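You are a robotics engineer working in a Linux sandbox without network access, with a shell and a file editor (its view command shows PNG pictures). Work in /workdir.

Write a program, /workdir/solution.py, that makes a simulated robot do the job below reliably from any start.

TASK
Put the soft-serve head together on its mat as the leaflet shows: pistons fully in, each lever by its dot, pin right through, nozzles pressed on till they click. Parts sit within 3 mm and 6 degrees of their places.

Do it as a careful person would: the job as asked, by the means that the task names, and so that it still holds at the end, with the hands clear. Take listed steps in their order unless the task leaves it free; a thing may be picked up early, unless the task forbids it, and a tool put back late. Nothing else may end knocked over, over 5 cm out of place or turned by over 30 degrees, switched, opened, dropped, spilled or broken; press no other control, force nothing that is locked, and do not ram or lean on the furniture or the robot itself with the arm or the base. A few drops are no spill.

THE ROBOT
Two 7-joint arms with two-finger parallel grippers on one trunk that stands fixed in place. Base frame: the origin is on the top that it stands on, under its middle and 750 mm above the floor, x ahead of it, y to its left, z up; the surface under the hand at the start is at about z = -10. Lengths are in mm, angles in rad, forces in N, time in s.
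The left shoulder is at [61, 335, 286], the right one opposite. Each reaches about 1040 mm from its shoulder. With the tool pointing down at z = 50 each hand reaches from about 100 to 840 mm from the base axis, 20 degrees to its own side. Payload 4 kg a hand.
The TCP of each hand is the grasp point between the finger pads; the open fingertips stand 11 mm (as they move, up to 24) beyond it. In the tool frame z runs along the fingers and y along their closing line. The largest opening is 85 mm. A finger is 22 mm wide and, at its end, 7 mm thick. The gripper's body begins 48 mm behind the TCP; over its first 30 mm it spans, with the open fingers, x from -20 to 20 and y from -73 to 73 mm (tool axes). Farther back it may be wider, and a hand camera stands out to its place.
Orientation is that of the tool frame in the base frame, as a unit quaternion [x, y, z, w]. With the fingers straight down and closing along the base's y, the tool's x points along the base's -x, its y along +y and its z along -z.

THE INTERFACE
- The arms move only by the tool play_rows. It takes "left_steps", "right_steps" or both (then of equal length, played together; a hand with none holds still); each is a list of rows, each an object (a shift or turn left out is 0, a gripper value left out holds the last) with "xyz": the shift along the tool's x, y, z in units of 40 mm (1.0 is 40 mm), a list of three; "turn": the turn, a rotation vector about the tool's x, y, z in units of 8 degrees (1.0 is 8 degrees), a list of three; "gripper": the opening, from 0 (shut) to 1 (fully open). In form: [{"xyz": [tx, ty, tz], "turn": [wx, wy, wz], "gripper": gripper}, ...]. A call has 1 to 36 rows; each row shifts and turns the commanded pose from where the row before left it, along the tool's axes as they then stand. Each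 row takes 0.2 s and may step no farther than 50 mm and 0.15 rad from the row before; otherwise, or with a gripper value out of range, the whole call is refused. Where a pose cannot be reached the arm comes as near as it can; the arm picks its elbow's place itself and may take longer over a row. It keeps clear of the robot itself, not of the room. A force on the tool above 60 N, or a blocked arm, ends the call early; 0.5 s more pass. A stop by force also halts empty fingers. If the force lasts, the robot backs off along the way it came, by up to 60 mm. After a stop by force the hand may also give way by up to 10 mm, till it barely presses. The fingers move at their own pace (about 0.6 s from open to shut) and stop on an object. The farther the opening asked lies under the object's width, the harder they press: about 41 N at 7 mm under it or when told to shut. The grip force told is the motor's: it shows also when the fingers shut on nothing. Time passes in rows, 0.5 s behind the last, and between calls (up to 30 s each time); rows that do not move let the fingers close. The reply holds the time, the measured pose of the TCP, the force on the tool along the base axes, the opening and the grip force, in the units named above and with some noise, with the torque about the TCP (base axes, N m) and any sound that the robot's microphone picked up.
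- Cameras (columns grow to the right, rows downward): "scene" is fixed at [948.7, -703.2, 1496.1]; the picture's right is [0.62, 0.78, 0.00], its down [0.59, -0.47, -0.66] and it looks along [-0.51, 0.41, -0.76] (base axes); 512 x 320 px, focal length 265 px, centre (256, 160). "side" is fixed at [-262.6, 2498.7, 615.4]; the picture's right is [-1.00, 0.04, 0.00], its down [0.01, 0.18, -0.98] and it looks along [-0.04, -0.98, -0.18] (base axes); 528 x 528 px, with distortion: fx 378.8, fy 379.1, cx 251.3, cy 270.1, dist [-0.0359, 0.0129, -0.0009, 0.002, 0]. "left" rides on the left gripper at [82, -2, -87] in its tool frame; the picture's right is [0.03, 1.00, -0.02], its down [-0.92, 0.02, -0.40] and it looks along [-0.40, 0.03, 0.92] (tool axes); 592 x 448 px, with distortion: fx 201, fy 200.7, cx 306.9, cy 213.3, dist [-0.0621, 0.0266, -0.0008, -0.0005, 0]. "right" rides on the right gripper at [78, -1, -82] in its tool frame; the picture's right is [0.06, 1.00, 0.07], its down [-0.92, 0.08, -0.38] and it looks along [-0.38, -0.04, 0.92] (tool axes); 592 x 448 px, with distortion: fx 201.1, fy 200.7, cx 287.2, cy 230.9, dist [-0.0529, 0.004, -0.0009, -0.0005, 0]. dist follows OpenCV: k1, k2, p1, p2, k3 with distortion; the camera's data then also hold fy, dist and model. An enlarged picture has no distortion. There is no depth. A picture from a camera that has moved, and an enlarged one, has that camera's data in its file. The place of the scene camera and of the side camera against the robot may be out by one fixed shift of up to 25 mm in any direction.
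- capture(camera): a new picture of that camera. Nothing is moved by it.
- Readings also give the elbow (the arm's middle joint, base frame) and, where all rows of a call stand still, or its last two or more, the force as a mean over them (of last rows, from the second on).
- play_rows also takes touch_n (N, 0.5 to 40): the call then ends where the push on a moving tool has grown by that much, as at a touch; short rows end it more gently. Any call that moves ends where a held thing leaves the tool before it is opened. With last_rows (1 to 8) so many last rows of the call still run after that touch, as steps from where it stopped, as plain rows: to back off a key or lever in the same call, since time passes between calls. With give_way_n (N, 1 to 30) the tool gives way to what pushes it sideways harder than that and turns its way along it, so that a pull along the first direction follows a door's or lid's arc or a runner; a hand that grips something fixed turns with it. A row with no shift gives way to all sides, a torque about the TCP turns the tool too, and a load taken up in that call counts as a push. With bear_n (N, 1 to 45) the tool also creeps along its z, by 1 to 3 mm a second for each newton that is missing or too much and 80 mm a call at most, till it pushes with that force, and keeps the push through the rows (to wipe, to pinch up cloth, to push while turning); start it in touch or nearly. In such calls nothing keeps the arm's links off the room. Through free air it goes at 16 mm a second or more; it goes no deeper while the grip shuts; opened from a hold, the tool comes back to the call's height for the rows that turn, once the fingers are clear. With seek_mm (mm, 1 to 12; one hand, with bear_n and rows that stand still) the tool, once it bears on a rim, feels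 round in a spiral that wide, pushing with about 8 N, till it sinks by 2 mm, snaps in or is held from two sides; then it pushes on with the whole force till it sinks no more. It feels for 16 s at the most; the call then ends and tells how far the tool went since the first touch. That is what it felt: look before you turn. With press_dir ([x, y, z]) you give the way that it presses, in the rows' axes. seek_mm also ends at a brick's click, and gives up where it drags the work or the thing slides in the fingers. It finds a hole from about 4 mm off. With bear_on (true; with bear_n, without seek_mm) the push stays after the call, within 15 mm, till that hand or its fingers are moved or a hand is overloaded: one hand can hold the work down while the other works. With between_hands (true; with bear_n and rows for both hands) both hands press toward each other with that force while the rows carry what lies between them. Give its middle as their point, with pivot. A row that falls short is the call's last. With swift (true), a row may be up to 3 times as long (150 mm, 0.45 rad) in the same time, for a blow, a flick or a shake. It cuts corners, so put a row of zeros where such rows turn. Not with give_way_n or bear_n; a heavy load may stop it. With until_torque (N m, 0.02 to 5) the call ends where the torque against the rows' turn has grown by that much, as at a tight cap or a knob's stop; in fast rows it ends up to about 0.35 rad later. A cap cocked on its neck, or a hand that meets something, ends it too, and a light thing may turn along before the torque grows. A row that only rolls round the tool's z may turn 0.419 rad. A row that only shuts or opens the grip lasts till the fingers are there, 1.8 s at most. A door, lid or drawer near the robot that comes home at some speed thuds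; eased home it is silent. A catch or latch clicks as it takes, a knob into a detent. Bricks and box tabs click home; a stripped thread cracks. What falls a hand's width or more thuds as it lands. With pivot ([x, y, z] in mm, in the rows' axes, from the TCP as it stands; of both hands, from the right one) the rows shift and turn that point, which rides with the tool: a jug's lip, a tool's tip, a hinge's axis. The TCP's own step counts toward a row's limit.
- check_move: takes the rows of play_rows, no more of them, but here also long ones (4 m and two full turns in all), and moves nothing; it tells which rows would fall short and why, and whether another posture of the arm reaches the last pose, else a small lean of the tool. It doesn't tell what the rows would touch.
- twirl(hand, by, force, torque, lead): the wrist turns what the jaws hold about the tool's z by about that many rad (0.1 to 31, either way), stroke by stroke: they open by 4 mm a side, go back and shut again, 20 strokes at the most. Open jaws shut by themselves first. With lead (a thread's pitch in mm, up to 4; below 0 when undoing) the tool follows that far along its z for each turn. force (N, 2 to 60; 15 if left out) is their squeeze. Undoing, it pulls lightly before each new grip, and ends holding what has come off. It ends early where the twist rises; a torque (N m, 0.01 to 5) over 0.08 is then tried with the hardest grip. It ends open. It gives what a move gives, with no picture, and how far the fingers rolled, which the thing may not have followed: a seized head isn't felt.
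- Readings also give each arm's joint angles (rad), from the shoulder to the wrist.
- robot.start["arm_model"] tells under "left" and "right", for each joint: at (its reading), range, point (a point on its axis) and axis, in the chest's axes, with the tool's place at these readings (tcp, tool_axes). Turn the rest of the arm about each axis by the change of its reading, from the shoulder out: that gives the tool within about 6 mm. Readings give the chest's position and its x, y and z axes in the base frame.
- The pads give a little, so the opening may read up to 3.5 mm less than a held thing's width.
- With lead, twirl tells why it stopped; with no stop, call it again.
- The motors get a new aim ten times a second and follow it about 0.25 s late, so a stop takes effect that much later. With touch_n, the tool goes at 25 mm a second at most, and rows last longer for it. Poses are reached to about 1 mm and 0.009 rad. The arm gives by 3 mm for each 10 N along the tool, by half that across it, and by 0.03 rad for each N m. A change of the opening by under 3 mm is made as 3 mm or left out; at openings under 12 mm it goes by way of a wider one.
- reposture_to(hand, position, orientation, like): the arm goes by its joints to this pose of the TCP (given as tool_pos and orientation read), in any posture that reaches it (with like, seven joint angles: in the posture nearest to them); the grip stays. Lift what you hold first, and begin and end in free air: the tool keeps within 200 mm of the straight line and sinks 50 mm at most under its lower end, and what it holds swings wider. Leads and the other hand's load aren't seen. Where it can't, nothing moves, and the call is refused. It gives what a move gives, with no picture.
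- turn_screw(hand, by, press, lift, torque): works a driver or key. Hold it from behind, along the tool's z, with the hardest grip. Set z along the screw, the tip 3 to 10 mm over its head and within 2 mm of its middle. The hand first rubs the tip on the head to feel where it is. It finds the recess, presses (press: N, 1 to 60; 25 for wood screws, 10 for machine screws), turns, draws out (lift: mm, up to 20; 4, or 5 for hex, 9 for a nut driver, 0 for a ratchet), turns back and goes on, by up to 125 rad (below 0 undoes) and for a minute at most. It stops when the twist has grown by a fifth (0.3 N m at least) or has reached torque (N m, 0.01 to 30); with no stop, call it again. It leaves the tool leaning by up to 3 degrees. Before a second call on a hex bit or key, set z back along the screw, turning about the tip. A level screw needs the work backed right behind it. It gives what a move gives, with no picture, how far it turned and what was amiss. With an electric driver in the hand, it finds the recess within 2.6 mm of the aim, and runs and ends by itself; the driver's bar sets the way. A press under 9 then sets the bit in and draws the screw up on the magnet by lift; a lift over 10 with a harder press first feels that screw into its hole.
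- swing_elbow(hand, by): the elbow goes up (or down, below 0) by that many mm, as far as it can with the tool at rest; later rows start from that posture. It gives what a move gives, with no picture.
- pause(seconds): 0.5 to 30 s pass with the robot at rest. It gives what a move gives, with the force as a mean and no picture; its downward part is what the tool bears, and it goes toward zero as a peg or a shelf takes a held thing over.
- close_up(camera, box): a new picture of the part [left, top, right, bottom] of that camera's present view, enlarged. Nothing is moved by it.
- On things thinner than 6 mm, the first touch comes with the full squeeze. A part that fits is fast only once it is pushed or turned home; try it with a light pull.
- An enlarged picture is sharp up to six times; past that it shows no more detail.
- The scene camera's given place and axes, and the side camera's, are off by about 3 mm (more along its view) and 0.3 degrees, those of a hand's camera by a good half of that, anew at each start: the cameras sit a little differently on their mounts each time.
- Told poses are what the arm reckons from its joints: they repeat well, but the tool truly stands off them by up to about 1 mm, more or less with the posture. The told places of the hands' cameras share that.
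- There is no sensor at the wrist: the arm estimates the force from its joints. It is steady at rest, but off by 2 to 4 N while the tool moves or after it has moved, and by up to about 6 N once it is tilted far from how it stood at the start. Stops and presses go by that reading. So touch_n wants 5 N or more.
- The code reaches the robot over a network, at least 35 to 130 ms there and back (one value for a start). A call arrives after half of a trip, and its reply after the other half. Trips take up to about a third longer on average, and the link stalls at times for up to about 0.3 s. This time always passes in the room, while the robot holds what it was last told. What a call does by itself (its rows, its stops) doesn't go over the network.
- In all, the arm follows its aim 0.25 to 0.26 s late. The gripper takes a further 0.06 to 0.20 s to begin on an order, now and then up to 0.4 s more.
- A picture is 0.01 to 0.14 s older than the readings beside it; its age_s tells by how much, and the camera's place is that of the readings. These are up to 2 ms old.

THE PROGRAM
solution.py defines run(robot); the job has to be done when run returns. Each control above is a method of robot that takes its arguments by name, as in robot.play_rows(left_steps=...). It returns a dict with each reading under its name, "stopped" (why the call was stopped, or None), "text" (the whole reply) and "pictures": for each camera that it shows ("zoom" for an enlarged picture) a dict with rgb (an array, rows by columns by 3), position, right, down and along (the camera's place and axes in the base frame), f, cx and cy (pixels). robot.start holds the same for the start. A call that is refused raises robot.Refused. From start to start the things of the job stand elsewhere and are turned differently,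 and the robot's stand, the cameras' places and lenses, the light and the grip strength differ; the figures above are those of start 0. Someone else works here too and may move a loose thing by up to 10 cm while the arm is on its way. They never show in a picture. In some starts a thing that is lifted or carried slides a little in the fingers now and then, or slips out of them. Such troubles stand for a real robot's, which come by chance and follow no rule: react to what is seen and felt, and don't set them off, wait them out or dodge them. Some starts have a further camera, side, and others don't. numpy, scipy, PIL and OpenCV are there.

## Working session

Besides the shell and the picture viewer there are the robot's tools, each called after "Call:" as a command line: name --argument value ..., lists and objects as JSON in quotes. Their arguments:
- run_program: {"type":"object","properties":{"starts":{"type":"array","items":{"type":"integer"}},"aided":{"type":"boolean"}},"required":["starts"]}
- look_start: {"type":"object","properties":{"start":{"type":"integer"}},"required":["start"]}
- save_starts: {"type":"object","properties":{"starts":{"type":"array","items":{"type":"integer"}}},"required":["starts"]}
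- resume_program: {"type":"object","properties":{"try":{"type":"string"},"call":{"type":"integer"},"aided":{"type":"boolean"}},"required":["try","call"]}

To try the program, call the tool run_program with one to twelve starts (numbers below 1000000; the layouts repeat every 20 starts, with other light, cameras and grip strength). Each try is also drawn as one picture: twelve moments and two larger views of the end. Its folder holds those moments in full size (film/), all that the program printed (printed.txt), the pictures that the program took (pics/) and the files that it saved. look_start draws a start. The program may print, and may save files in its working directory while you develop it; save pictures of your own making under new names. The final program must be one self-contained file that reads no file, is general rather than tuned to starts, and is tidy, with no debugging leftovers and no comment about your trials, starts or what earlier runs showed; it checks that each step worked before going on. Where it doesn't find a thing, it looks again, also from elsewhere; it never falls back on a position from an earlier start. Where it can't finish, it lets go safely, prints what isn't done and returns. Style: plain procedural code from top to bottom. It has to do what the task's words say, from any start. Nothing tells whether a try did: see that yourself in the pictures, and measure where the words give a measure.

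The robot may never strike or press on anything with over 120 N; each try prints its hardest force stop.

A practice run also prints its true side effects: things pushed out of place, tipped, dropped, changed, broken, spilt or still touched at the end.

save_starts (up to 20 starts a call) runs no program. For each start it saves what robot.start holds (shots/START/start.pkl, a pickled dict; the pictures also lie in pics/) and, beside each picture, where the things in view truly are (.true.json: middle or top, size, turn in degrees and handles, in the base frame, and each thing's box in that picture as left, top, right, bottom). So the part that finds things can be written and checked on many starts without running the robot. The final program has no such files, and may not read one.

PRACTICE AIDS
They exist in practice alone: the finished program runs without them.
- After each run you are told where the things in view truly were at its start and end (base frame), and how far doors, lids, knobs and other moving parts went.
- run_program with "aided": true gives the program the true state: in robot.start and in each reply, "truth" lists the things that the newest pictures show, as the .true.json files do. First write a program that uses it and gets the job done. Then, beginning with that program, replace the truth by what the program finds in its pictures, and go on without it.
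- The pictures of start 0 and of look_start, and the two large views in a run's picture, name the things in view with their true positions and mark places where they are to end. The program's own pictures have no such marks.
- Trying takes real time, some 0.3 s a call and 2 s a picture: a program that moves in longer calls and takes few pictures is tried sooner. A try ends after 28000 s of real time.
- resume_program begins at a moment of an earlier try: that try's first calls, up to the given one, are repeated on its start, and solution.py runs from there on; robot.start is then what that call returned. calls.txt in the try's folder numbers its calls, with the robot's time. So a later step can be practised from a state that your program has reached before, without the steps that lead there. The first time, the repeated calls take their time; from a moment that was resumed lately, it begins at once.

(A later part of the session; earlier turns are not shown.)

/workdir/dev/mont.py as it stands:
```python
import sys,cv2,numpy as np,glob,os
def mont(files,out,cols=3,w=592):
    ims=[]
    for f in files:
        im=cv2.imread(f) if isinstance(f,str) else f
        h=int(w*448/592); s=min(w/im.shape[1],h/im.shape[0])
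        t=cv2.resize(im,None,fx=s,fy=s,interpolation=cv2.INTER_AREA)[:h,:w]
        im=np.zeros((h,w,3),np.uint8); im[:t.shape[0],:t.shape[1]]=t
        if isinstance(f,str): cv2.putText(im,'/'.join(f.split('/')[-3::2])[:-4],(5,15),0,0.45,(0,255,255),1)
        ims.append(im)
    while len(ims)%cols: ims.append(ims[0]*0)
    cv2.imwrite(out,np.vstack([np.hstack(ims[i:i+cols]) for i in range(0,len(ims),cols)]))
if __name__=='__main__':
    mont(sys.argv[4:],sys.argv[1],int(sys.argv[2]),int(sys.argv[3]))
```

```bash
cd /workdir; sed -n 1,135p runs/033_start201/log.txt | cut -c1-200 | grep -v glide | sed -n 30,110p
```

```text
 176.1 #70 c104 . .  grab left 19.9
 177.5 #71 c104 .  pick_up -> left
 177.5 #72 c104 .  follow piston True 0.72 [72] 1 moved [ 0.1   0.21 -0.38] 0.4deg err[ 0.29 -0.83 -0.55] 
 177.5 #72 c104 .  insert  left piston {rolls=[<[0. 0. 0.] z[0. 0. 1.] x[-0. -1.  0.]> <[0. 0. 0.] z[0. 0. 1.] x[ 0.26 -0.97  0.  ]> <[0. 0. 0.] z[0. 0. 1.] x[ 0.5  -0.87  0.  ]>] short=0.00} 
 182.7 #74 c108 . .  REFUSED reposture_to it found no way there; nothing moved (array([ 0.91,  0.59,  0.09,  1.75,  0.68,  1.23, -2.53]), array([ 0.19,  0.6 ,  0.  ,  1.81, -1.08,  0.91,  2.16]), arra
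 200.6 #78 c108 . .  follow block True 0.71 [78] 1 moved [ 0.32  0.75 -0.7 ] 0.1deg err[0.33 0.17 0.31] 
 200.6 #78 c108 . .  follow piston True 0.71 [78] 1 moved [0.28 0.23 0.25] 0.1deg err[ 1.2  -0.24 -0.09] 
 200.6 #78 c108 . .  brace  right piston [<[501.6  27.8  70.3] z[ 0.   -0.71 -0.7 ] x[ 0.   -0.7   0.71]> <[502.3 -43.5  45.3] z[ 0.   -0.71 -0.7 ] x[ 0.   -0.7   0.71]> <[502.2  -8.   80.6] z[ 0.   -
 200.6 #78 c108 . . .  best_push  right <[ 503.4 -158.    29.2] z[ 0.01 -1.    0.  ] x[-0.  0.  1.]> -> <[ 503.5 -176.6   48.2] z[-0.    0.34 -0.94] x[-0.01  0.94  0.34]>
 208.6 #81 c108 . . .  follow block True 0.80 [81] 1 moved [-1.33 -0.26 -0.31] 0.2deg err[-1.   -0.09  0.71] 
 211.1 #83 c108 . .  enter  [left] piston {rolls=[<[0. 0. 0.] z[0. 0. 1.] x[-0. -1.  0.]> <[0. 0. 0.] z[0. 0. 1.] x[ 0.26 -0.97  0.  ]> <[0. 0. 0.] z[0. 0. 1.] x[ 0.5  -0.87  0.  ]>] short=0.00} 
 211.1 #83 c108 . . .  aim  [left] piston {rolls=[<[0. 0. 0.] z[0. 0. 1.] x[-0. -1.  0.]> <[0. 0. 0.] z[0. 0. 1.] x[ 0.26 -0.97  0.  ]> <[0. 0. 0.] z[0. 0. 1.] x[ 0.5  -0.87  0.  ]>] short=0.00} 
 211.1 #84 c108 . . . .  follow block True 0.70 [84] 1 moved [ 1.36  0.35 -0.72] 0.2deg err[0.36 0.26 0.3 ] 
 211.1 #84 c108 . . . .  follow piston True 0.71 [84] 1 moved [-0.04 -0.15  0.35] 0.1deg err[1.07 0.38 0.26] 
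 212.7 #86 c109 . . . .  follow block True 0.71 [86] 1 moved [-0.15  0.09 -0.91] 0.0deg err[0.21 0.35 0.11] 
 212.7 #86 c109 . . . .  follow piston True 0.71 [86] 1 moved [-0.18 -0.21  0.06] 0.1deg err[ 1.04 -0.31  0.15] seat[-0.14 -0.13 65.36] tilt[-0.15 -0.06]
 216.3 #89 c109 . . .  follow block True 0.72 [89] 1 moved [ 0.19 -0.12 -0.8 ] 0.1deg err[0.4  0.22 0.21] 
 216.3 #89 c109 . . .  follow piston True 0.65 [89] 1 moved [-0.08  0.23 -0.09] 0.1deg err[ 1.11 -0.2   0.53] seat[-0.47 -0.53 39.64] tilt[-0.07  0.09]
 216.3 #89 c109 . .  feed  left piston {rolls=[<[0. 0. 0.] z[0. 0. 1.] x[-0. -1.  0.]> <[0. 0. 0.] z[0. 0. 1.] x[ 0.26 -0.97  0.  ]> <[0. 0. 0.] z[0. 0. 1.] x[ 0.5  -0.87  0.  ]>] short=0.00} 
 220.1 #91 c109 . . .  follow block True 0.71 [91] 1 moved [ 0.14 -0.38 -0.89] 0.0deg err[ 0.55 -0.15  0.13] 
 220.1 #91 c109 . .  press  {'left': array([ 0.01, -1.  ,  0.  ]), 'right': array([-0.01,  1.  , -0.  ])} 12 4.03 [-1.3 -0.6  2.6] 
 222.9 #94 c109 . .  press -> False
 222.9 #94 c109 . .  let_go  left 31.90 
 227.3 #99 c109 . .  follow block True 0.72 [99] 1 moved [-0.27  0.13 -0.61] 0.0deg err[ 0.28 -0.03  0.41] 
 227.3 #99 c109 . .  follow piston True 0.59 [99] 1 moved [-0.18  0.35 -0.01] 0.0deg err[0.64 0.22 1.25] seat[-0.17  0.01  0.35] tilt[-0.  0.]
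 227.3 #99 c109 . .  follow piston False 0.59 [99] 8 moved [-0.11 -7.15 -0.01] 0.0deg err[0.64 0.22 1.25] seat[-0.17  0.01  0.35] tilt[-0.  0.]
 227.3 #99 c109 . .  follow piston False 0.23 [99] 15 moved [  0.05 -23.65  -0.01] 0.0deg err[0.64 0.22 1.25] seat[-0.17  0.01  0.35] tilt[-0.  0.]
 227.3 #99 c109  fit_part  piston 
 227.3 #99 c109 .  pick_up  piston 
 227.3 #99 c111 . .  best_pick  piston -> {hand=left tool=<[15.4  0.  88.2] z[-1.  0. -0.] x[ 0.  0. -1.]> width=20.42 opening=29.42}
 242.6 #102 c111 . .  follow piston True 0.80 [102] 9 moved [ 0.44 -0.78  0.4 ] 0.2deg err[ 1.22 -0.96  0.27] seat[  9.27   3.93 372.58] tilt[-18.92   0.09]
 247.6 #106 c111 . .  close_on  left piston -> False
 247.6 #106 c111 . .  let_go  left 29.42 
 250.2 #108 c111 . .  LOSE the piston didn't come between the fingers
 250.2 #108 c111  withdraw  
 250.2 #108 c111  fit_part  piston 
 250.2 #108 c111 .  find_again  piston 
 255.3 #109 c111 . .  stand_aside  left -> True
 262.0 #110 c111 . .  stand_aside  right -> True
 262.0 #110 c111 . .  search  [piston] [543.22 190.04  25.27] 
 270.7 #118 c114 . . .  recognise piston 75% [115, 118] <[608.6 367.2  19.5] z[-0.45 -0.89  0.07] x[0.04 0.06 1.  ]> err[ 1.07 -0.69  0.74]
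 270.7 #118 c114 .  pick_up  piston 
 270.7 #118 c118 . .  best_pick  piston -> {hand=right tool=<[15.9  0.  42.6] z[-0.87  0.   -0.5 ] x[ 0.5   0.   -0.87]> width=20.42 opening=36.42}
 280.6 #119 c118 . .  stand_aside  left -> True
 286.2 #122 c118 . .  follow piston True 0.74 [122] 9 moved [-1.4   0.97  0.13] 0.1deg err[-0.32  0.28  0.87] 
 291.2 #126 c118 . .  close_on  right piston -> True
 291.2 #126 c118 . .  grab right 19.9
 292.6 #127 c118 .  pick_up -> right
 292.6 #128 c118 .  follow piston True 0.66 [128] 1 moved [-0.02  0.17 -0.17] 0.1deg err[-0.95  0.94  1.2 ] 
 292.6 #128 c118 .  hand_over  right piston 
 303.0 #133 c119 . .  follow piston True 0.71 [133] 1 moved [ 0.26 -0.45  0.77] 0.6deg err[ 0.37 -0.71  0.65] 
 306.6 #136 c119 . .  close_on  left piston -> True
 306.6 #136 c119 . .  grab left 20.4
 306.6 #136 c119 . .  let_go  right 33.90 
 308.8 #138 c119 .  hand_over -> left
 308.8 #139 c119 .  follow piston True 0.74 [139] 1 moved [ 0.08 -0.19 -0.13] 0.1deg err[ 0.36 -0.99  0.24] 
 308.8 #139 c119 .  insert  left piston {rolls=[<[0. 0. 0.] z[0. 0. 1.] x[-0.97  0.26  0.  ]> <[0. 0. 0.] z[0. 0. 1.] x[-1.  0.  0.]> <[0. 0. 0.] z[0. 0. 1.] x[-0.97 -0.26  0.  ]>] short=0.00} 
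 312.3 #140 c119 . .  stand_aside  right -> True
 318.4 #142 c120 . .  follow block True 0.70 [142] 1 moved [ 0.08  0.06 -0.81] 0.0deg err[0.36 0.03 0.21] 
 318.4 #142 c120 . .  follow piston True 0.68 [142] 1 moved [-0.04 -0.18  0.03] 0.1deg err[0.25 0.04 0.09] seat[ -0.18 -24.98  70.67] tilt[-0.09 -0.05]
 318.4 #142 c120 . .  brace  right piston [<[550.1  22.1  69.2] z[ 0.01 -0.26 -0.97] x[ 0.01 -0.97  0.26]> <[550.8 -49.2  44.2] z[ 0.01 -0.26 -0.97] x[ 0.01 -0.97  0.26]> <[550.5 -36.3  92.6] z[ 0.01 
 318.4 #142 c120 . . .  best_push  right <[ 551.7 -157.7   29.1] z[ 0.01 -1.    0.  ] x[-0.  0.  1.]> -> <[ 551.9 -180.7   42.6] z[-0.01  0.57 -0.82] x[-0.01  0.82  0.57]>
 327.5 #145 c120 . . .  follow block True 0.77 [145] 1 moved [-0.97 -0.34 -0.29] 0.1deg err[-0.61 -0.31  0.73] 
 330.1 #147 c120 . .  enter  [left] piston {rolls=[<[0. 0. 0.] z[0. 0. 1.] x[-0.97  0.26  0.  ]> <[0. 0. 0.] z[0. 0. 1.] x[-1.  0.  0.]> <[0. 0. 0.] z[0. 0. 1.] x[-0.97 -0.26  0.  ]>] short=0.00} 
 330.1 #147 c120 . . .  aim  [left] piston {rolls=[<[0. 0. 0.] z[0. 0. 1.] x[-0.97  0.26  0.  ]> <[0. 0. 0.] z[0. 0. 1.] x[-1.  0.  0.]> <[0. 0. 0.] z[0. 0. 1.] x[-0.97 -0.26  0.  ]>] short=0.00} 
 330.1 #148 c120 . . . .  follow block True 0.70 [148] 1 moved [ 0.94  0.3  -0.81] 0.1deg err[ 0.33 -0.01  0.21] 
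 330.1 #148 c120 . . . .  follow piston True 0.68 [148] 1 moved [-0.04 -0.08 -0.01] 0.1deg err[ 0.21 -0.04  0.18] seat[ -0.2  -24.99  70.63] tilt[-0.07 -0.16]
 331.7 #150 c120 . . . .  follow block True 0.65 [150] 1 moved [ 0.18  0.37 -0.88] 0.0deg err[0.52 0.36 0.14] 
 331.7 #150 c120 . . . .  follow piston True 0.66 [150] 1 moved [-0.02  0.4   0.02] 0.1deg err[0.9  0.16 0.4 ] seat[-0.76  0.77 65.46] tilt[-0.07 -0.22]
 335.3 #153 c120 . . .  follow block True 0.71 [153] 1 moved [-0.16 -0.27 -0.72] 0.0deg err[0.35 0.09 0.3 ] 
 335.3 #153 c120 . . .  follow piston True 0.62 [153] 1 moved [-0.09 -0.24  0.2 ] 0.2deg err[ 0.94 -0.01  0.77] seat[ 0.16  0.34 39.55] tilt[0.01 0.06]
 335.3 #153 c120 . .  feed  left piston {rolls=[<[0. 0. 0.] z[0. 0. 1.] x[-0.97  0.26  0.  ]> <[0. 0. 0.] z[0. 0. 1.] x[-1.  0.  0.]> <[0. 0. 0.] z[0. 0. 1.] x[-0.97 -0.26  0.  ]>] short=0.00} 
 339.1 #155 c120 . . .  follow block True 0.80 [155] 1 moved [ 0.07 -0.32 -0.53] 0.0deg err[ 0.42 -0.23  0.48] 
 339.1 #155 c120 . .  press  {'left': array([ 0.01, -1.  ,  0.  ]), 'right': array([-0.01,  1.  , -0.  ])} 12 4.77 [-0.5 -2.8  0.8] 
 341.9 #158 c120 . .  press -> False
 341.9 #158 c120 . .  let_go  left 32.40 
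 346.2 #163 c121 . .  follow block True 0.80 [163] 1 moved [ 0.19  0.25 -0.54] 0.0deg err[0.62 0.02 0.47] 
 346.2 #163 c121 . .  follow piston True 0.56 [163] 1 moved [-0.09 -0.17 -0.  ] 0.0deg err[1.32 0.19 1.33] seat[-0.09  0.   -0.17] tilt[-0.  0.]
 346.2 #163 c121 . .  follow piston False 0.56 [163] 8 moved [-0.01 -7.67 -0.  ] 0.0deg err[1.32 0.19 1.33] seat[-0.09  0.   -0.17] tilt[-0.  0.]
 346.2 #163 c121 . .  follow piston False 0.20 [163] 16 moved [  0.17 -25.67  -0.  ] 0.0deg err[1.32 0.19 1.33] seat[-0.09  0.   -0.17] tilt[-0.  0.]
 346.2 #163 c121  fit_part  piston 
```

View /workdir/runs/033_start201/film.png

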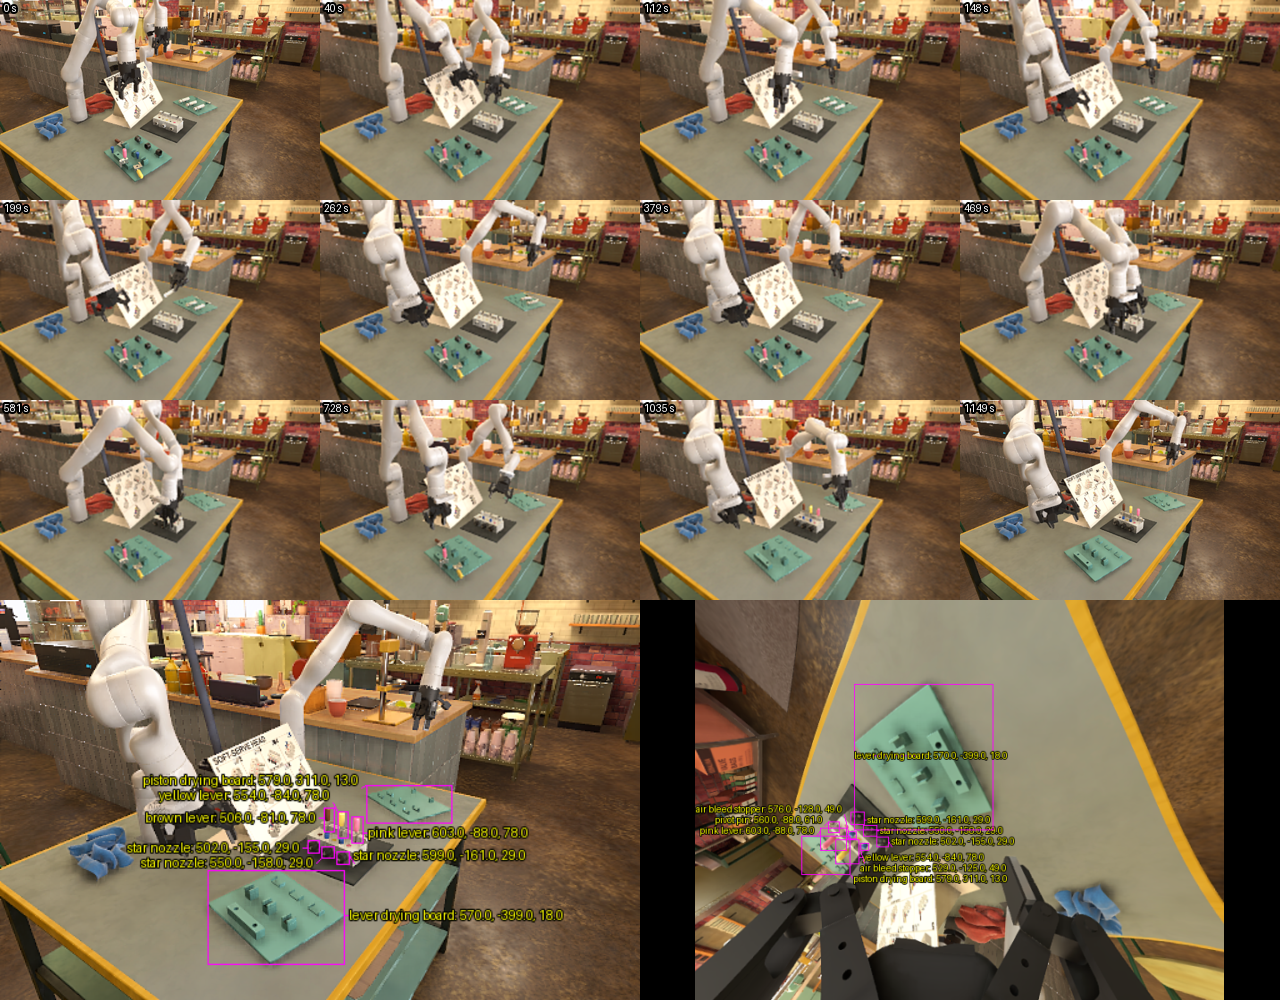

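```bash
cd /workdir && sed -n 98,112p runs/033_start201/calls.txt | cut -c1-420; cat src/70_handling.py
```

```text
98 227.4 s close_up
99 230.2 s play_rows
100 242.6 s reposture_to
101 242.7 s close_up
102 244.0 s play_rows
103 245.1 s play_rows
104 246.4 s play_rows
105 247.6 s play_rows
106 249.0 s play_rows
107 250.2 s play_rows
108 255.3 s reposture_to
109 262.0 s reposture_to
110 265.5 s reposture_to
111 266.9 s play_rows
112 266.9 s capture
# ---------------------------------------------------------------- keeping track

def name_of(thing):
    return f"{thing.colour} lever" if thing.kind == "lever" else thing.kind


def skin_of(thing):
    return apply(thing.pose, thing.form.skin)


def lose(thing, why):
    """Forgets a thing's pose. Gives the setback to raise."""
    thing.last_seen = middle(thing.form, thing.pose)
    thing.pose, thing.in_block, thing.home = None, None, False
    return Setback(f"the {name_of(thing)} {why}")


def follow(cell, thing, views, guesses, hold, least=SURE):
    """Updates a thing's pose if the views show it near one of the guesses. Tells how well they do, else 0."""
    riders = parts_in_block(cell) if thing is cell.block else []
    form = join([thing.form] + [shape(hulls=placed(part.form, part.in_block).hulls) for part in riders])
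    screens = screens_near(cell, middle(form, guesses[0]), [thing] + riders)
    pose = best_fit(views, form, guesses, 3.5, 6, screens, hold)
    score = edge_score(views, form, pose, 0.7, screens)
    if score < least:
        return 0.0
    thing.pose = pose
    return score


def nudges(pose, size):
    return [shifted(pose, shift) for shift in level_grid((0, 0), size, 3, 0).reshape(-1, 3)]


def moved(form, before, after):
    """How far the farthest point of a shape has moved."""
    return norm(apply(after, form.skin) - apply(before, form.skin)).max()


def parts_in_block(cell):
    return [part for part in cell.parts if part.in_block is not None]


def check_block(cell, views):
    """Updates the pose of the block and the parts in it from the first view that can show it, and
    corrects the other views' camera places so that they see it there too."""
    block, screens = cell.block, screens_near(cell, cell.block.pose[:3, 3], [cell.block])
    usable = [view for view in views
              if (m := match_edges(view, block.form, block.pose, 1, screens)) and m.weights.sum() > 25]
    if usable:
        pose = shifted(block.pose, (cell.table + MAT - block.pose[2, 3]) * Z)
        farther = [nudge @ frame(axes=turn(angle * DEG * Z)) for nudge in nudges(pose, 24)[::2] for angle in (-6, 0, 6)]
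        tries = (([pose], 0.55), (nudges(pose, 3), 0.5), (farther, 0.4))
        if not any(follow(cell, block, usable[:1], guesses, STANDING, least) for guesses, least in tries):
            raise lose(block, "is no longer where it stood")
    for part in parts_in_block(cell):
        part.pose = block.pose @ part.in_block
    for view in usable[1:]:
        seen = fit_pose([view], block.form, block.pose, (3.5, 2.5, 1.5, 1, 0.7), screens, LEVEL)
        view.pose = block.pose @ inverse(seen) @ view.pose
    return views


def look_at_head(cell, hands, points=()):
    """Views of the block and further points, with the block's pose brought up to date."""
    scene = np.vstack([skin_of(cell.block), np.reshape(points, (-1, 3))])
    return check_block(cell, [look_at(cell, hand, scene, 22) for hand in hands])


def find_again(cell, thing):
    """Looks for a thing round where it was last seen, then all over the table."""
    part_hands(cell)
    search(cell, [thing], thing.last_seen)
    places = [np.array([x, y, 0]) for x in (420, 720) for y in (-480, -160, 160, 480)]
    for place in sorted(places, key=lambda place: norm(place - thing.last_seen)):
        if thing.pose is None:
            search(cell, [thing], place, VIEWPOINTS[:2])
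    if thing.pose is None:
        raise Setback(f"the {name_of(thing)} is not to be seen")


# ---------------------------------------------------------------- handling parts

def stand_aside(cell, hand):
    axes = tool_axes(heading(45 * DEG * SIDE[hand]), 20 * DEG, SIDE[hand] * Y)
    return any(travel(cell, hand, frame((520, y * SIDE[hand], z), axes)) for y, z in ((520, 220), (420, 340)))


def part_hands(cell):
    """Takes both hands aside; one that the other was in the way of goes last."""
    for hand in [hand for hand in HANDS if not stand_aside(cell, hand)]:
        stand_aside(cell, hand)


def make_way(cell, hand, tools):
    """Takes the other hand away if it would be near this one at any of these poses."""
    other_form, other_pose = gripper(cell, OTHER[hand])
    points = apply(other_pose, other_form.skin)
    rooms = [min(clearance(cell, gripper_shape(50), tool, points, 20, floor=False),
                 arm_clearance(cell, hand, tool, joints, spine_now(cell, OTHER[hand]), leaflet=False))
             for tool, joints in zip(tools, postures(hand, tools)[0])]
    if min(rooms) < 20:
        stand_aside(cell, OTHER[hand])


def reach(cell, hand, goal):
    """Travels to a pose; if need be the other hand goes aside, and then this one goes a longer way round."""
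    for aside in (None, OTHER[hand], hand):
        if (aside is None or stand_aside(cell, aside)) and travel(cell, hand, goal):
            return
    raise Setback(f"the {hand} hand finds no free way")


def join_other(cell, hand, goal):
    """Travels to a pose near the other hand, which stays where it is."""
    if not (travel(cell, hand, goal) or stand_aside(cell, hand) and travel(cell, hand, goal)):
        raise Setback(f"the {hand} hand finds no free way to the other")


def close_on(cell, hand, part, tool, width):
    """Goes in from the hover to the grip and shuts the fingers. Tells if they hold the part."""
    goal = part.pose @ tool
    glide(cell, hand, advanced(goal, -16))
    glide(cell, hand, goal, 25, touch_n=10)
    set_gap(cell, hand, 0)
    return abs(finger_gap(cell, hand) - width + 0.7) < 2.5


def grab(cell, hand, part):
    cell.held = {hand: part, OTHER[hand]: None}
    part.in_hand, part.width = inverse(tool_pose(cell, hand)) @ part.pose, finger_gap(cell, hand)
    part.in_block, part.home = None, False


def let_go(cell, hand, opening):
    """Opens the fingers and draws them back."""
    cell.held[hand] = None
    set_gap(cell, hand, opening)
    glide(cell, hand, advanced(cell.aim[hand], -HOVER))


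def pick_up(cell, part):
    """Takes the part from where it lies. Tells which hand has it."""
    plan = best_pick(cell, part)
    if plan is None:
        make_room(cell, part)
        raise lose(part, "lies where the fingers can't get at it")
    hand, planned = plan.hand, part.pose
    hover = advanced(planned @ plan.tool, -HOVER)
    make_way(cell, hand, [hover, planned @ plan.tool])
    roomy = clearance(cell, gripper_shape(50), hover, surroundings(cell), 8) >= 8
    set_gap(cell, hand, max(plan.opening, 50 * roomy))
    part.tried.append(hover[:3, 3])
    reach(cell, hand, hover)
    least = CLEAR if part.attempts < 2 and part.kind != "pin" else SURE
    if not follow(cell, part, [look_at(cell, hand, skin_of(part), 12)], nudges(part.pose, 3), CLOSE, least):
        raise lose(part, "is no longer where it lay")
    if moved(part.form, planned, part.pose) > 8:
        raise Setback(f"the {name_of(part)} has shifted")
    set_gap(cell, hand, plan.opening)
    if not close_on(cell, hand, part, plan.tool, plan.width):
        let_go(cell, hand, plan.opening)
        raise lose(part, "didn't come between the fingers")
    grab(cell, hand, part)
    glide(cell, hand, shifted(cell.aim[hand], HOVER * Z), 70)
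    return hand


def check_grip(cell, hand, part, views):
    """Measures how the part sits in the fingers: it may have slid or swung, and a lever may face the other way.

    Such a pose is taken only if it explains more edges, not if it merely hides some.
    """
    tool, (least, enough) = tool_pose(cell, hand), (FAINT, CLEAR) if part.kind == "pin" else (SURE, SHARP)
    score = follow(cell, part, views, [part.pose], CLOSE, least)
    if score < enough:
        kept, pads, farthest = part.pose, apply(tool, (fingertip(part.width) - 6) * Z), 5 if score > SURE else 12
        slips = [turned(shifted(kept, tool[:3, :3] @ (x, 0, z) * farthest), angle * DEG * tool[:3, 1], pads)
                 for x in np.linspace(-1, 1, 7) for z in np.linspace(-0.5, 1, 7) for angle in range(-40, 41, 5)]
        slips = [slip @ frame(axes=roll) for roll in rolls_of(part, 180) for slip in slips]
        if not (follow(cell, part, views, slips, CLOSE, max(score + 0.08, SURE)) or score):
            raise Setback(f"the {name_of(part)} doesn't sit in the fingers as thought")
        screens = screens_near(cell, pads, [part])
        old, new = (count_edges(views, part.form, pose, screens=screens)[0] for pose in (kept, part.pose))
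        if score and new < 1.22 * old:
            part.pose = kept
    part.in_hand = inverse(tool) @ part.pose


def hand_over(cell, giver, part):
    """Passes the part to the other hand, in a grip by which that can seat it."""
    plans = (best_handover(cell, giver, part, inverse(part.in_hand), part.width, room) for room in (3, 1))
    taker, plan = OTHER[giver], next(filter(None, plans), None)
    if plan is None:
        lay_down(cell, giver, part)
        raise Setback(f"the {name_of(part)} has to be taken in another grip")
    offer = plan.offer @ inverse(part.in_hand)
    make_way(cell, giver, [offer, advanced(offer, 60)])
    reach(cell, giver, offer)
    set_gap(cell, taker, plan.width + 18)
    join_other(cell, taker, advanced(part.pose @ plan.tool, -HOVER))
    check_grip(cell, giver, part, [look_at(cell, taker, skin_of(part))])
    if moved(part.form, plan.offer, part.pose) > 6:
        raise Setback(f"the {name_of(part)} has slid in the fingers")
    cell.held[giver] = None
    if not close_on(cell, taker, part, plan.tool, plan.width):
        cell.held[giver] = part
        let_go(cell, taker, plan.width + 18)
        raise Setback(f"the {taker} hand didn't get hold of the {name_of(part)}")
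    opening = part.width + 14
    grab(cell, taker, part)
    let_go(cell, giver, opening)
    return taker


def lay_down(cell, hand, part):
    """Lays the held part on the table, to be found and taken afresh."""
    for y in (330, 150, 500):
        if watch(cell, hand, np.array([520, y * SIDE[hand], cell.table]), slope_up(90 * SIDE[hand], 80), 330):
            rest = best_rest(cell, hand, part, look_round(cell, hand))
            if rest is not None:
                make_way(cell, hand, [rest, advanced(rest, -HOVER), shifted(rest, HOVER * Z)])
                reach(cell, hand, shifted(rest, 35 * Z))
                glide(cell, hand, rest, 20, touch_n=6)
                let_go(cell, hand, part.width + 12)
                lose(part, "was laid down")
                return
    raise Setback(f"there is no free spot for the {name_of(part)}")


def rake_out(cell, hand, tool, shift):
    """Sets shut fingertips lightly on a part and draws it along."""
    make_way(cell, hand, [advanced(tool, -HOVER), tool, shifted(tool, shift)])
    set_gap(cell, hand, 0)
    reach(cell, hand, advanced(tool, -HOVER))
    glide(cell, hand, advanced(tool, -8))
    glide(cell, hand, advanced(tool, 2), 12, touch_n=7)
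    glide(cell, hand, shifted(cell.aim[hand], shift), 14, touch_n=15)
    glide(cell, hand, advanced(cell.aim[hand], -HOVER), 40)


def make_room(cell, part):
    """Frees a part that can't be gripped: lays a loose neighbour aside, or else draws it into the open."""
    def gap(other):
        return distance_to(other.form, other.pose, skin_of(part)).min()

    for other in sorted((t for t in known(cell, [part]) if t.colour and t.in_block is None), key=gap):
        if gap(other) < 40 and best_pick(cell, other):
            lay_down(cell, pick_up(cell, other), other)
            return
    if rake := best_rake(cell, part):
        rake_out(cell, *rake)


def holder_of(cell, part):
    return next((hand for hand in HANDS if cell.held[hand] is part), None)


def fetch(cell, part):
    """Gets the part into a hand that can seat it. Gives that hand and how it will."""
    hand = holder_of(cell, part) or pick_up(cell, part)
    for _ in range(3):
        check_grip(cell, hand, part, [look_at(cell, hand, skin_of(part))])
        if placing := best_placing(cell, hand, part, inverse(part.in_hand), part.width, room=0):
            return hand, placing
        hand = hand_over(cell, hand, part)
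    raise Setback(f"the {name_of(part)} can't be seated as it is held")
```

```bash
cd /workdir && grep -E " #(10[0-9]|11[0-9]) " runs/033_start201/log.txt | cut -c1-330; ls runs/033_start201 | head -20; ls runs/033_start201/pics | sed -n 1,200p | grep -E "^(09[5-9]|10|11)" | grep png | tr '\n' ' '
```

```text
 242.6 #102 c111 . .  follow piston True 0.80 [102] 9 moved [ 0.44 -0.78  0.4 ] 0.2deg err[ 1.22 -0.96  0.27] seat[  9.27   3.93 372.58] tilt[-18.92   0.09]
 246.4 #105 c111 . . .  glide left 25 10 True off [-0.2   0.28  4.52] rot [-0.08  0.03  0.18] F [-2.1  -0.38  9.9 ] oth [ 0.31  0.6  -0.8 ] [530.1 143.1  45.1]
 247.6 #106 c111 . .  close_on  left piston -> False
 247.6 #106 c111 . .  let_go  left 29.42 
 250.2 #108 c111 . .  LOSE the piston didn't come between the fingers
 250.2 #108 c111  withdraw  
 250.2 #108 c111  fit_part  piston 
 250.2 #108 c111 .  find_again  piston 
 255.3 #109 c111 . .  stand_aside  left -> True
 262.0 #110 c111 . .  stand_aside  right -> True
 262.0 #110 c111 . .  search  [piston] [543.22 190.04  25.27] 
 270.7 #118 c114 . . .  recognise piston 75% [115, 118] <[608.6 367.2  19.5] z[-0.45 -0.89  0.07] x[0.04 0.06 1.  ]> err[ 1.07 -0.69  0.74]
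 270.7 #118 c114 .  pick_up  piston 
 270.7 #118 c118 . .  best_pick  piston -> {hand=right tool=<[15.9  0.  42.6] z[-0.87  0.   -0.5 ] x[ 0.5   0.   -0.87]> width=20.42 opening=36.42}
 280.6 #119 c118 . .  stand_aside  left -> True
calls.txt
events.pkl
film
film.png
leaf_left.jpg
leaf_right.jpg
log.txt
o0025.jpg
o0026.jpg
o0027.jpg
o0033.jpg
o0034.jpg
o0035.jpg
o0036.jpg
o0041.jpg
o0044.jpg
o0045.jpg
o0046.jpg
o0047.jpg
o0048.jpg
096_zoom.png 099_zoom.png 103_zoom.png 105_zoom.png 108_zoom.png 110_zoom.png 119_zoom.png 
```

```bash
cd /workdir && mkdir -p v && python dev/mont.py v/a.jpg 3 500 runs/033_start201/o0102.jpg runs/033_start201/o0115.jpg runs/033_start201/o0118.jpg; ls runs/033_start201/film; cat src/40_arms.py
```

```text
00_0s.png
01_40s.png
02_112s.png
03_148s.png
04_199s.png
05_262s.png
06_379s.png
07_469s.png
08_581s.png
09_728s.png
10_1035s.png
11_1149s.png
# ---------------------------------------------------------------- the arms' reach

HANDS = ("left", "right")
OTHER = {"left": "right", "right": "left"}
SIDE = {"left": 1, "right": -1}
UPPER_ARM, FOREARM, WRIST_TO_TCP = 420.8, 314.4, 309.5
LINK_RADIUS = 50


def shoulder(hand):
    return np.array([60, 330 * SIDE[hand], 285.8])


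def joint_signs(hand):
    side = SIDE[hand]
    return np.array([-side, 1, side, 1, side, 1, side])


def forward(hand, joints):
    """The tool's pose, the elbow and the wrist at these joint angles."""
    q = joints * joint_signs(hand)
    upper = turn(q[0] * Z) @ turn(q[1] * Y)
    fore = upper @ turn(q[2] * Z) @ turn(q[3] * Y)
    tool = fore @ turn(q[4] * Z) @ turn(q[5] * Y) @ turn((q[6] + np.pi) * Z)
    elbow = shoulder(hand) + UPPER_ARM * upper[:, 2]
    wrist = elbow + FOREARM * fore[:, 2]
    return frame(wrist + WRIST_TO_TCP * tool[:, 2], tool), elbow, wrist


def postures(hand, poses):
    """Joint angles with a raised elbow for each pose, and their strain; inf is out of reach."""
    swings = np.array([0, 0.3, -0.3, 0.6, -0.6])
    count = len(poses)
    poses, swing = np.repeat(poses, len(swings), 0), np.tile(swings, count)[:, None]
    to_wrist = poses[:, :3, 3] - WRIST_TO_TCP * poses[:, :3, 2] - shoulder(hand)
    length, line = norm(to_wrist)[:, None], unit(to_wrist)
    up = unit(Z - line * line[:, 2:])
    along = np.minimum((UPPER_ARM ** 2 - FOREARM ** 2 + length ** 2) / (2 * length), UPPER_ARM)
    out = np.cos(swing) * up + np.sin(swing) * np.cross(up, line)
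    upper = along * line + np.sqrt(np.maximum(UPPER_ARM ** 2 - along ** 2, 0)) * out
    angles, chain = [], Rotation.identity(len(poses))
    for link in (upper, to_wrist - upper, poses[:, :3, 2]):
        local = chain.inv().apply(unit(link))
        pair = np.c_[np.arctan2(local[:, 1], local[:, 0]), np.arccos(np.clip(local[:, 2], -1, 1))]
        angles.append(pair)
        chain = chain * Rotation.from_euler("ZY", pair)
    local = chain.inv().apply(-poses[:, :3, 0])
    q = np.c_[np.hstack(angles), np.arctan2(local[:, 1], local[:, 0])]
    room = np.c_[q[:, 3] - 0.33, 2.45 - q[:, 3], q[:, 5] - 0.2, 1.97 - q[:, 5],
                 2.7 - np.abs(q[:, [0, 2, 4]]), 2.85 - np.abs(q[:, 6]), 1.6 - q[:, 1]]
    strain = 2 * swing[:, 0] ** 2 + (np.maximum(1 - room / 0.35, 0) ** 2).sum(1)
    strain = np.where(room.min(1) > 0, strain, np.inf).reshape(count, -1)
    best = np.arange(count), strain.argmin(1)
    return q.reshape(count, -1, 7)[best] * joint_signs(hand), strain[best]


def arm_spine(hand, tool, elbow):
    """Points along the middle of the arm, from the shoulder to the gripper's body."""
    joints = [shoulder(hand), elbow, apply(tool, -WRIST_TO_TCP * Z), apply(tool, -170 * Z)]
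    return np.vstack([np.linspace(a, b, 9) for a, b in zip(joints, joints[1:])])


def tool_axes(camera_side, lean=0.0, toward=X):
    """Fingers down with the camera to one side, then with the wrist leant toward a direction."""
    return turn(lean * unit(np.cross(Z, toward))) @ axes_along(-Z, camera_side)


# ---------------------------------------------------------------- room to move

def tool_pose(cell, hand):
    return frame(cell.reading[hand + "_tool_pos"],
                 Rotation.from_quat(cell.reading[hand + "_orientation"]).as_matrix())


def finger_gap(cell, hand):
    return cell.reading[hand + "_finger_gap"]


def force_on(cell, hand):
    return np.array(cell.reading[hand + "_wrist_force"])


def joint_angles(cell, hand):
    return np.array(cell.reading[hand + "_joint angles"])


def joint_travel(cell, hand, joints):
    return np.abs(joints - joint_angles(cell, hand)).max(-1)


def gripper(cell, hand):
    """The hand's shape and pose as they are now."""
    return gripper_shape(round(finger_gap(cell, hand))), tool_pose(cell, hand)


def known(cell, but=()):
    return [t for t in cell.things if t.pose is not None and not any(t is b for b in but)]


def surroundings(cell, but=(), hand=None, near=None):
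    """Points on the known things, or those near a pose, and for a hand on the other hand."""
    bodies = [(t.form, t.pose) for t in known(cell, but)]
    if hand:
        bodies.append(gripper(cell, OTHER[hand]))
    points = np.vstack([apply(pose, form.skin) for form, pose in bodies] + [np.zeros((0, 3))])
    return points if near is None else points[norm(points - near[:3, 3]) < 400]


def clearance(cell, form, pose, points, enough, floor=True):
    """The room that a shape has from the points and the table, counted up to enough."""
    room = min(enough, lowest(form, pose) - cell.table) if floor else enough
    local = apply(inverse(pose), points)
    near = ((local > form.skin.min(0) - enough) & (local < form.skin.max(0) + enough)).all(1)
    return min(room, distance_to(form, pose, points[near]).min()) if near.any() else room


def arm_clearance(cell, hand, tool, joints, other_spine=None, leaflet=True):
    """The room that the arm's links have from the leaflet and from the other arm."""
    spine = arm_spine(hand, tool, forward(hand, joints)[1])
    room = np.inf
    if other_spine is not None:
        room = norm(spine[:, None] - other_spine).min() - 2 * LINK_RADIUS
    if leaflet and cell.leaflet.pose is not None:
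        sheet = apply(cell.leaflet.pose, cell.leaflet.form.skin[::3])
        room = min(room, norm(spine[:, None] - sheet).min() - LINK_RADIUS)
    return room


def arm_fits(cell, hand, tool, other_tool=None):
    """Whether the arm reaches a pose clear of the leaflet, and of the other arm with its tool so placed."""
    (joints,), (strain,) = postures(hand, [tool])
    other_spine = None
    if other_tool is not None:
        elbow = forward(OTHER[hand], postures(OTHER[hand], [other_tool])[0][0])[1]
        other_spine = arm_spine(OTHER[hand], other_tool, elbow)
    return np.isfinite(strain) and arm_clearance(cell, hand, tool, joints, other_spine) > 20


def spine_now(cell, hand):
    return arm_spine(hand, tool_pose(cell, hand), np.array(cell.reading[hand + "_elbow"]))


def spare_room(cell, hand, tool, joints, points):
    """The room that arm, hand and load would have in a posture, counted up to 30."""
    room = min(clearance(cell, gripper(cell, hand)[0], tool, points, 30),
               arm_clearance(cell, hand, tool, joints, spine_now(cell, OTHER[hand])))
    if held := cell.held[hand]:
        room = min(room, clearance(cell, held.form, tool @ held.in_hand, points, 30))
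    return room


def way_is_free(cell, hand, corners, points, margin):
    """Whether a way through these joint angles keeps clear, by the whole margin away from its ends."""
    ends = np.array([tool_pose(cell, hand)[:3, 3], forward(hand, corners[-1])[0][:3, 3]])
    error = ends[0] - forward(hand, corners[0])[0][:3, 3]
    for leg, (first, last) in enumerate(zip(corners, corners[1:])):
        swept = np.abs((last - first) * [3, 3, 3, 2, 1.5, 1.5, 0.6]).max()
        for share in np.linspace(0, 1, 3 + int(swept / 0.1))[1:]:
            joints = first + share * (last - first)
            pose = shifted(forward(hand, joints)[0], error * (1 - share) * (leg == 0))
            wanted = margin * min(1, 0.1 + 0.01 * norm(ends - pose[:3, 3]).min())
            if spare_room(cell, hand, pose, joints, points) < wanted:
                return False
    return True


def ways_out(hand, joints):
    """The corners, none or one, by which a posture may be left: ever higher, backward or outward."""
    tool, lift = forward(hand, joints)[0], np.array([0, -1, 0, 0.3, 0, 0.3, 0])
    others, strain = postures(hand, [shifted(tool, 110 * way) for way in (Z, -tool[:3, 2], SIDE[hand] * Y)])
    return [[]] + [[joints + by * lift] for by in (0.12, 0.25, 0.45)] + [[q] for q in others[np.isfinite(strain)]]


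# ---------------------------------------------------------------- moving

class Setback(Exception):
    """A step didn't work out; it may be tried again."""


def note(cell, reply, goals):
    """Keeps a move's readings and the poses now commanded. A held part goes along, unless it has slipped out."""
    cell.reading = reply
    cell.clicks += "click" in reply["text"] or "snap" in reply["text"]
    arrived = not reply["stopped"] and all(
        norm(tool_pose(cell, hand)[:3, 3] - goal[:3, 3]) < 6 + 1.2 * norm(force_on(cell, hand))
        for hand, goal in goals.items())
    cell.aim.update(goals if arrived else {hand: tool_pose(cell, hand) for hand in goals})
    for holder, part in cell.held.items():
        if part:
            part.pose = tool_pose(cell, holder) @ part.in_hand
            if finger_gap(cell, holder) < 0.3 * part.width:
                cell.held[holder] = None
                raise lose(part, "slipped out of the fingers")
    return arrived


def glide_together(cell, goals, speed, **stops):
    """Moves the tools straight to their poses. Tells if they got there."""
    starts = dict(cell.aim)
    ways = {hand: inverse(starts[hand]) @ goal for hand, goal in goals.items()}
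    ways = {hand: (way[:3, 3], turn_between(np.eye(4), way)) for hand, way in ways.items()}
    count = min(36, 1 + int(max(max(norm(shift) / (0.2 * speed), norm(twist) / 0.1) for shift, twist in ways.values())))
    rows = {hand + "_steps": [{"xyz": (shift @ turn(twist * i / count) / count / 40).tolist(),
                               "turn": (twist / count / (8 * DEG)).tolist()} for i in range(count)]
            for hand, (shift, twist) in ways.items()}
    arrived = note(cell, cell.robot.play_rows(**rows, **stops), goals)
    if "on the row's line" in cell.reading["text"]:
        for hand, (shift, twist) in ways.items():
            share = (inverse(starts[hand]) @ tool_pose(cell, hand))[:3, 3] @ shift / (shift @ shift + 1e-9)
            on_line = starts[hand] @ frame(share * shift, turn(np.clip(share, 0, 1) * twist))
            if norm((on_line - tool_pose(cell, hand))[:3, 3]) < 2:
                cell.aim[hand] = on_line
    return arrived


def glide(cell, hand, goal, speed=120, **stops):
    return glide_together(cell, {hand: goal}, speed, **stops)


def set_gap(cell, hand, gap):
    rows = [{"gripper": float(np.clip(gap / FULL_GAP, 0, 1))}]
    note(cell, cell.robot.play_rows(**{hand + "_steps": rows}), {})


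def swing_to(cell, hand, joints):
    """Moves the arm by its joints, in shorter legs where a long one is refused. Tells if it got there."""
    pose = forward(hand, joints)[0]
    try:
        return note(cell, cell.robot.reposture_to(
            hand=hand, position=pose[:3, 3].tolist(), like=joints.tolist(),
            orientation=Rotation.from_matrix(pose[:3, :3]).as_quat().tolist()), {hand: pose})
    except cell.robot.Refused:
        halfway = (joint_angles(cell, hand) + joints) / 2
        return (joint_travel(cell, hand, joints) > 0.4
                and swing_to(cell, hand, halfway) and swing_to(cell, hand, joints))


def travel(cell, hand, goal, margins=(30, 10)):
    """Brings the tool to a pose in free air, going round what is in the way. Tells if it did."""
    start, ((end,), (strain,)) = joint_angles(cell, hand), postures(hand, [goal])
    points = surroundings(cell, [cell.held[hand]], hand)
    if np.isinf(strain) or spare_room(cell, hand, goal, end, points) < 3:
        return False
    pairs = itertools.product(enumerate(ways_out(hand, start)), enumerate(ways_out(hand, end)))
    ways = [first + last + [end] for (i, first), (j, last) in sorted(pairs, key=lambda pair: pair[0][0] + pair[1][0])]
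    for margin, way in itertools.product(margins, ways):
        if way_is_free(cell, hand, [start] + way, points, margin):
            return all(swing_to(cell, hand, corner) for corner in way)
    return False


# ---------------------------------------------------------------- looking

def camera_in_tool(start, hand):
    tool = frame(start[hand + "_tool_pos"],
                 Rotation.from_quat(start[hand + "_orientation"]).as_matrix())
    return inverse(tool) @ as_view(start["pictures"][hand]).told


def hand_view(cell, hand, picture):
    view = as_view(picture, cell.mount[hand], [gripper(cell, h) for h in HANDS])
    view.hand, view.tool = hand, tool_pose(cell, hand)
    return view


def look(cell, hand):
    return hand_view(cell, hand, cell.robot.capture(camera=hand)["pictures"][hand])


def look_at(cell, hand, points, margin=8):
    """An enlarged view that just holds the points."""
    lens = cell.robot.start["pictures"][hand]
    size = np.array(lens["rgb"].shape[1::-1])
    local = apply(inverse(tool_pose(cell, hand) @ cell.camera[hand]), np.reshape(points, (-1, 3)))
    local = np.vstack([local + margin * step for step in (X, -X, Y, -Y)])
    flat = np.clip(local[:, :2] / np.maximum(local[:, 2:], 20), -1.5, 1.5)
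    squared = dot(flat, flat)[:, None]
    k1, k2 = lens.get("dist", (0, 0))[:2]
    pixels = lens["f"] * flat * (1 + k1 * squared + k2 * squared ** 2) + [lens["cx"], lens["cy"]]
    low, high = np.clip([pixels.min(0), pixels.max(0)], 0, size)
    half = size * np.clip(((high - low) / size).max(), 0.17, 0.9) / 2
    centre = np.clip((low + high) / 2, half, size - half)
    corners = np.round(np.r_[centre - half, centre + half]).astype(int).tolist()
    return hand_view(cell, hand, cell.robot.close_up(camera=hand, box=corners)["pictures"]["zoom"])


def slope_up(azimuth, elevation):
    return np.cos(elevation * DEG) * heading(azimuth * DEG) + np.sin(elevation * DEG) * Z


def watch(cell, hand, target, side, distance, camera_side=np.zeros(3)):
    """Brings the hand's camera to see the target from about that side. Tells if it did."""
    sides = [unit(side)] + [slope_up(a, e) for e in (35, 50, 65, 80) for a in range(0, 360, 30)]
    sight = cell.camera[hand] @ frame(axes=axes_along([0, -0.2, 1], X))
    rolls = np.array([frame(axes=turn(a * DEG * Z)) @ inverse(sight) for a in range(0, 360, 30)])
    poses, costs = [], []
    for toward, farther in itertools.product(sides, (1, 1.35, 1.8)):
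        tools = frame(target + farther * distance * toward, axes_along(-toward, X)) @ rolls
        poses.append(tools)
        costs.append(3 * norm(toward - unit(side)) + 1.5 * farther - tools[:, :3, 0] @ camera_side)
    poses = np.vstack(poses)
    joints, strain = postures(hand, poses)
    costs = np.concatenate(costs) + strain + 0.3 * joint_travel(cell, hand, joints)
    points = surroundings(cell, [cell.held[hand]], hand)
    roomy = (poses[i] for i in np.argsort(costs)[:np.isfinite(costs).sum()]
             if spare_room(cell, hand, poses[i], joints[i], points) > 25
             and clearance(cell, gripper_shape(FULL_GAP), poses[i], points, 10) >= 10)
    if not any(travel(cell, hand, pose, [30]) for pose in itertools.islice(roomy, 20)):
        return False
    if not cell.held[hand] and finger_gap(cell, hand) < 60:
        set_gap(cell, hand, FULL_GAP)
    return True
```

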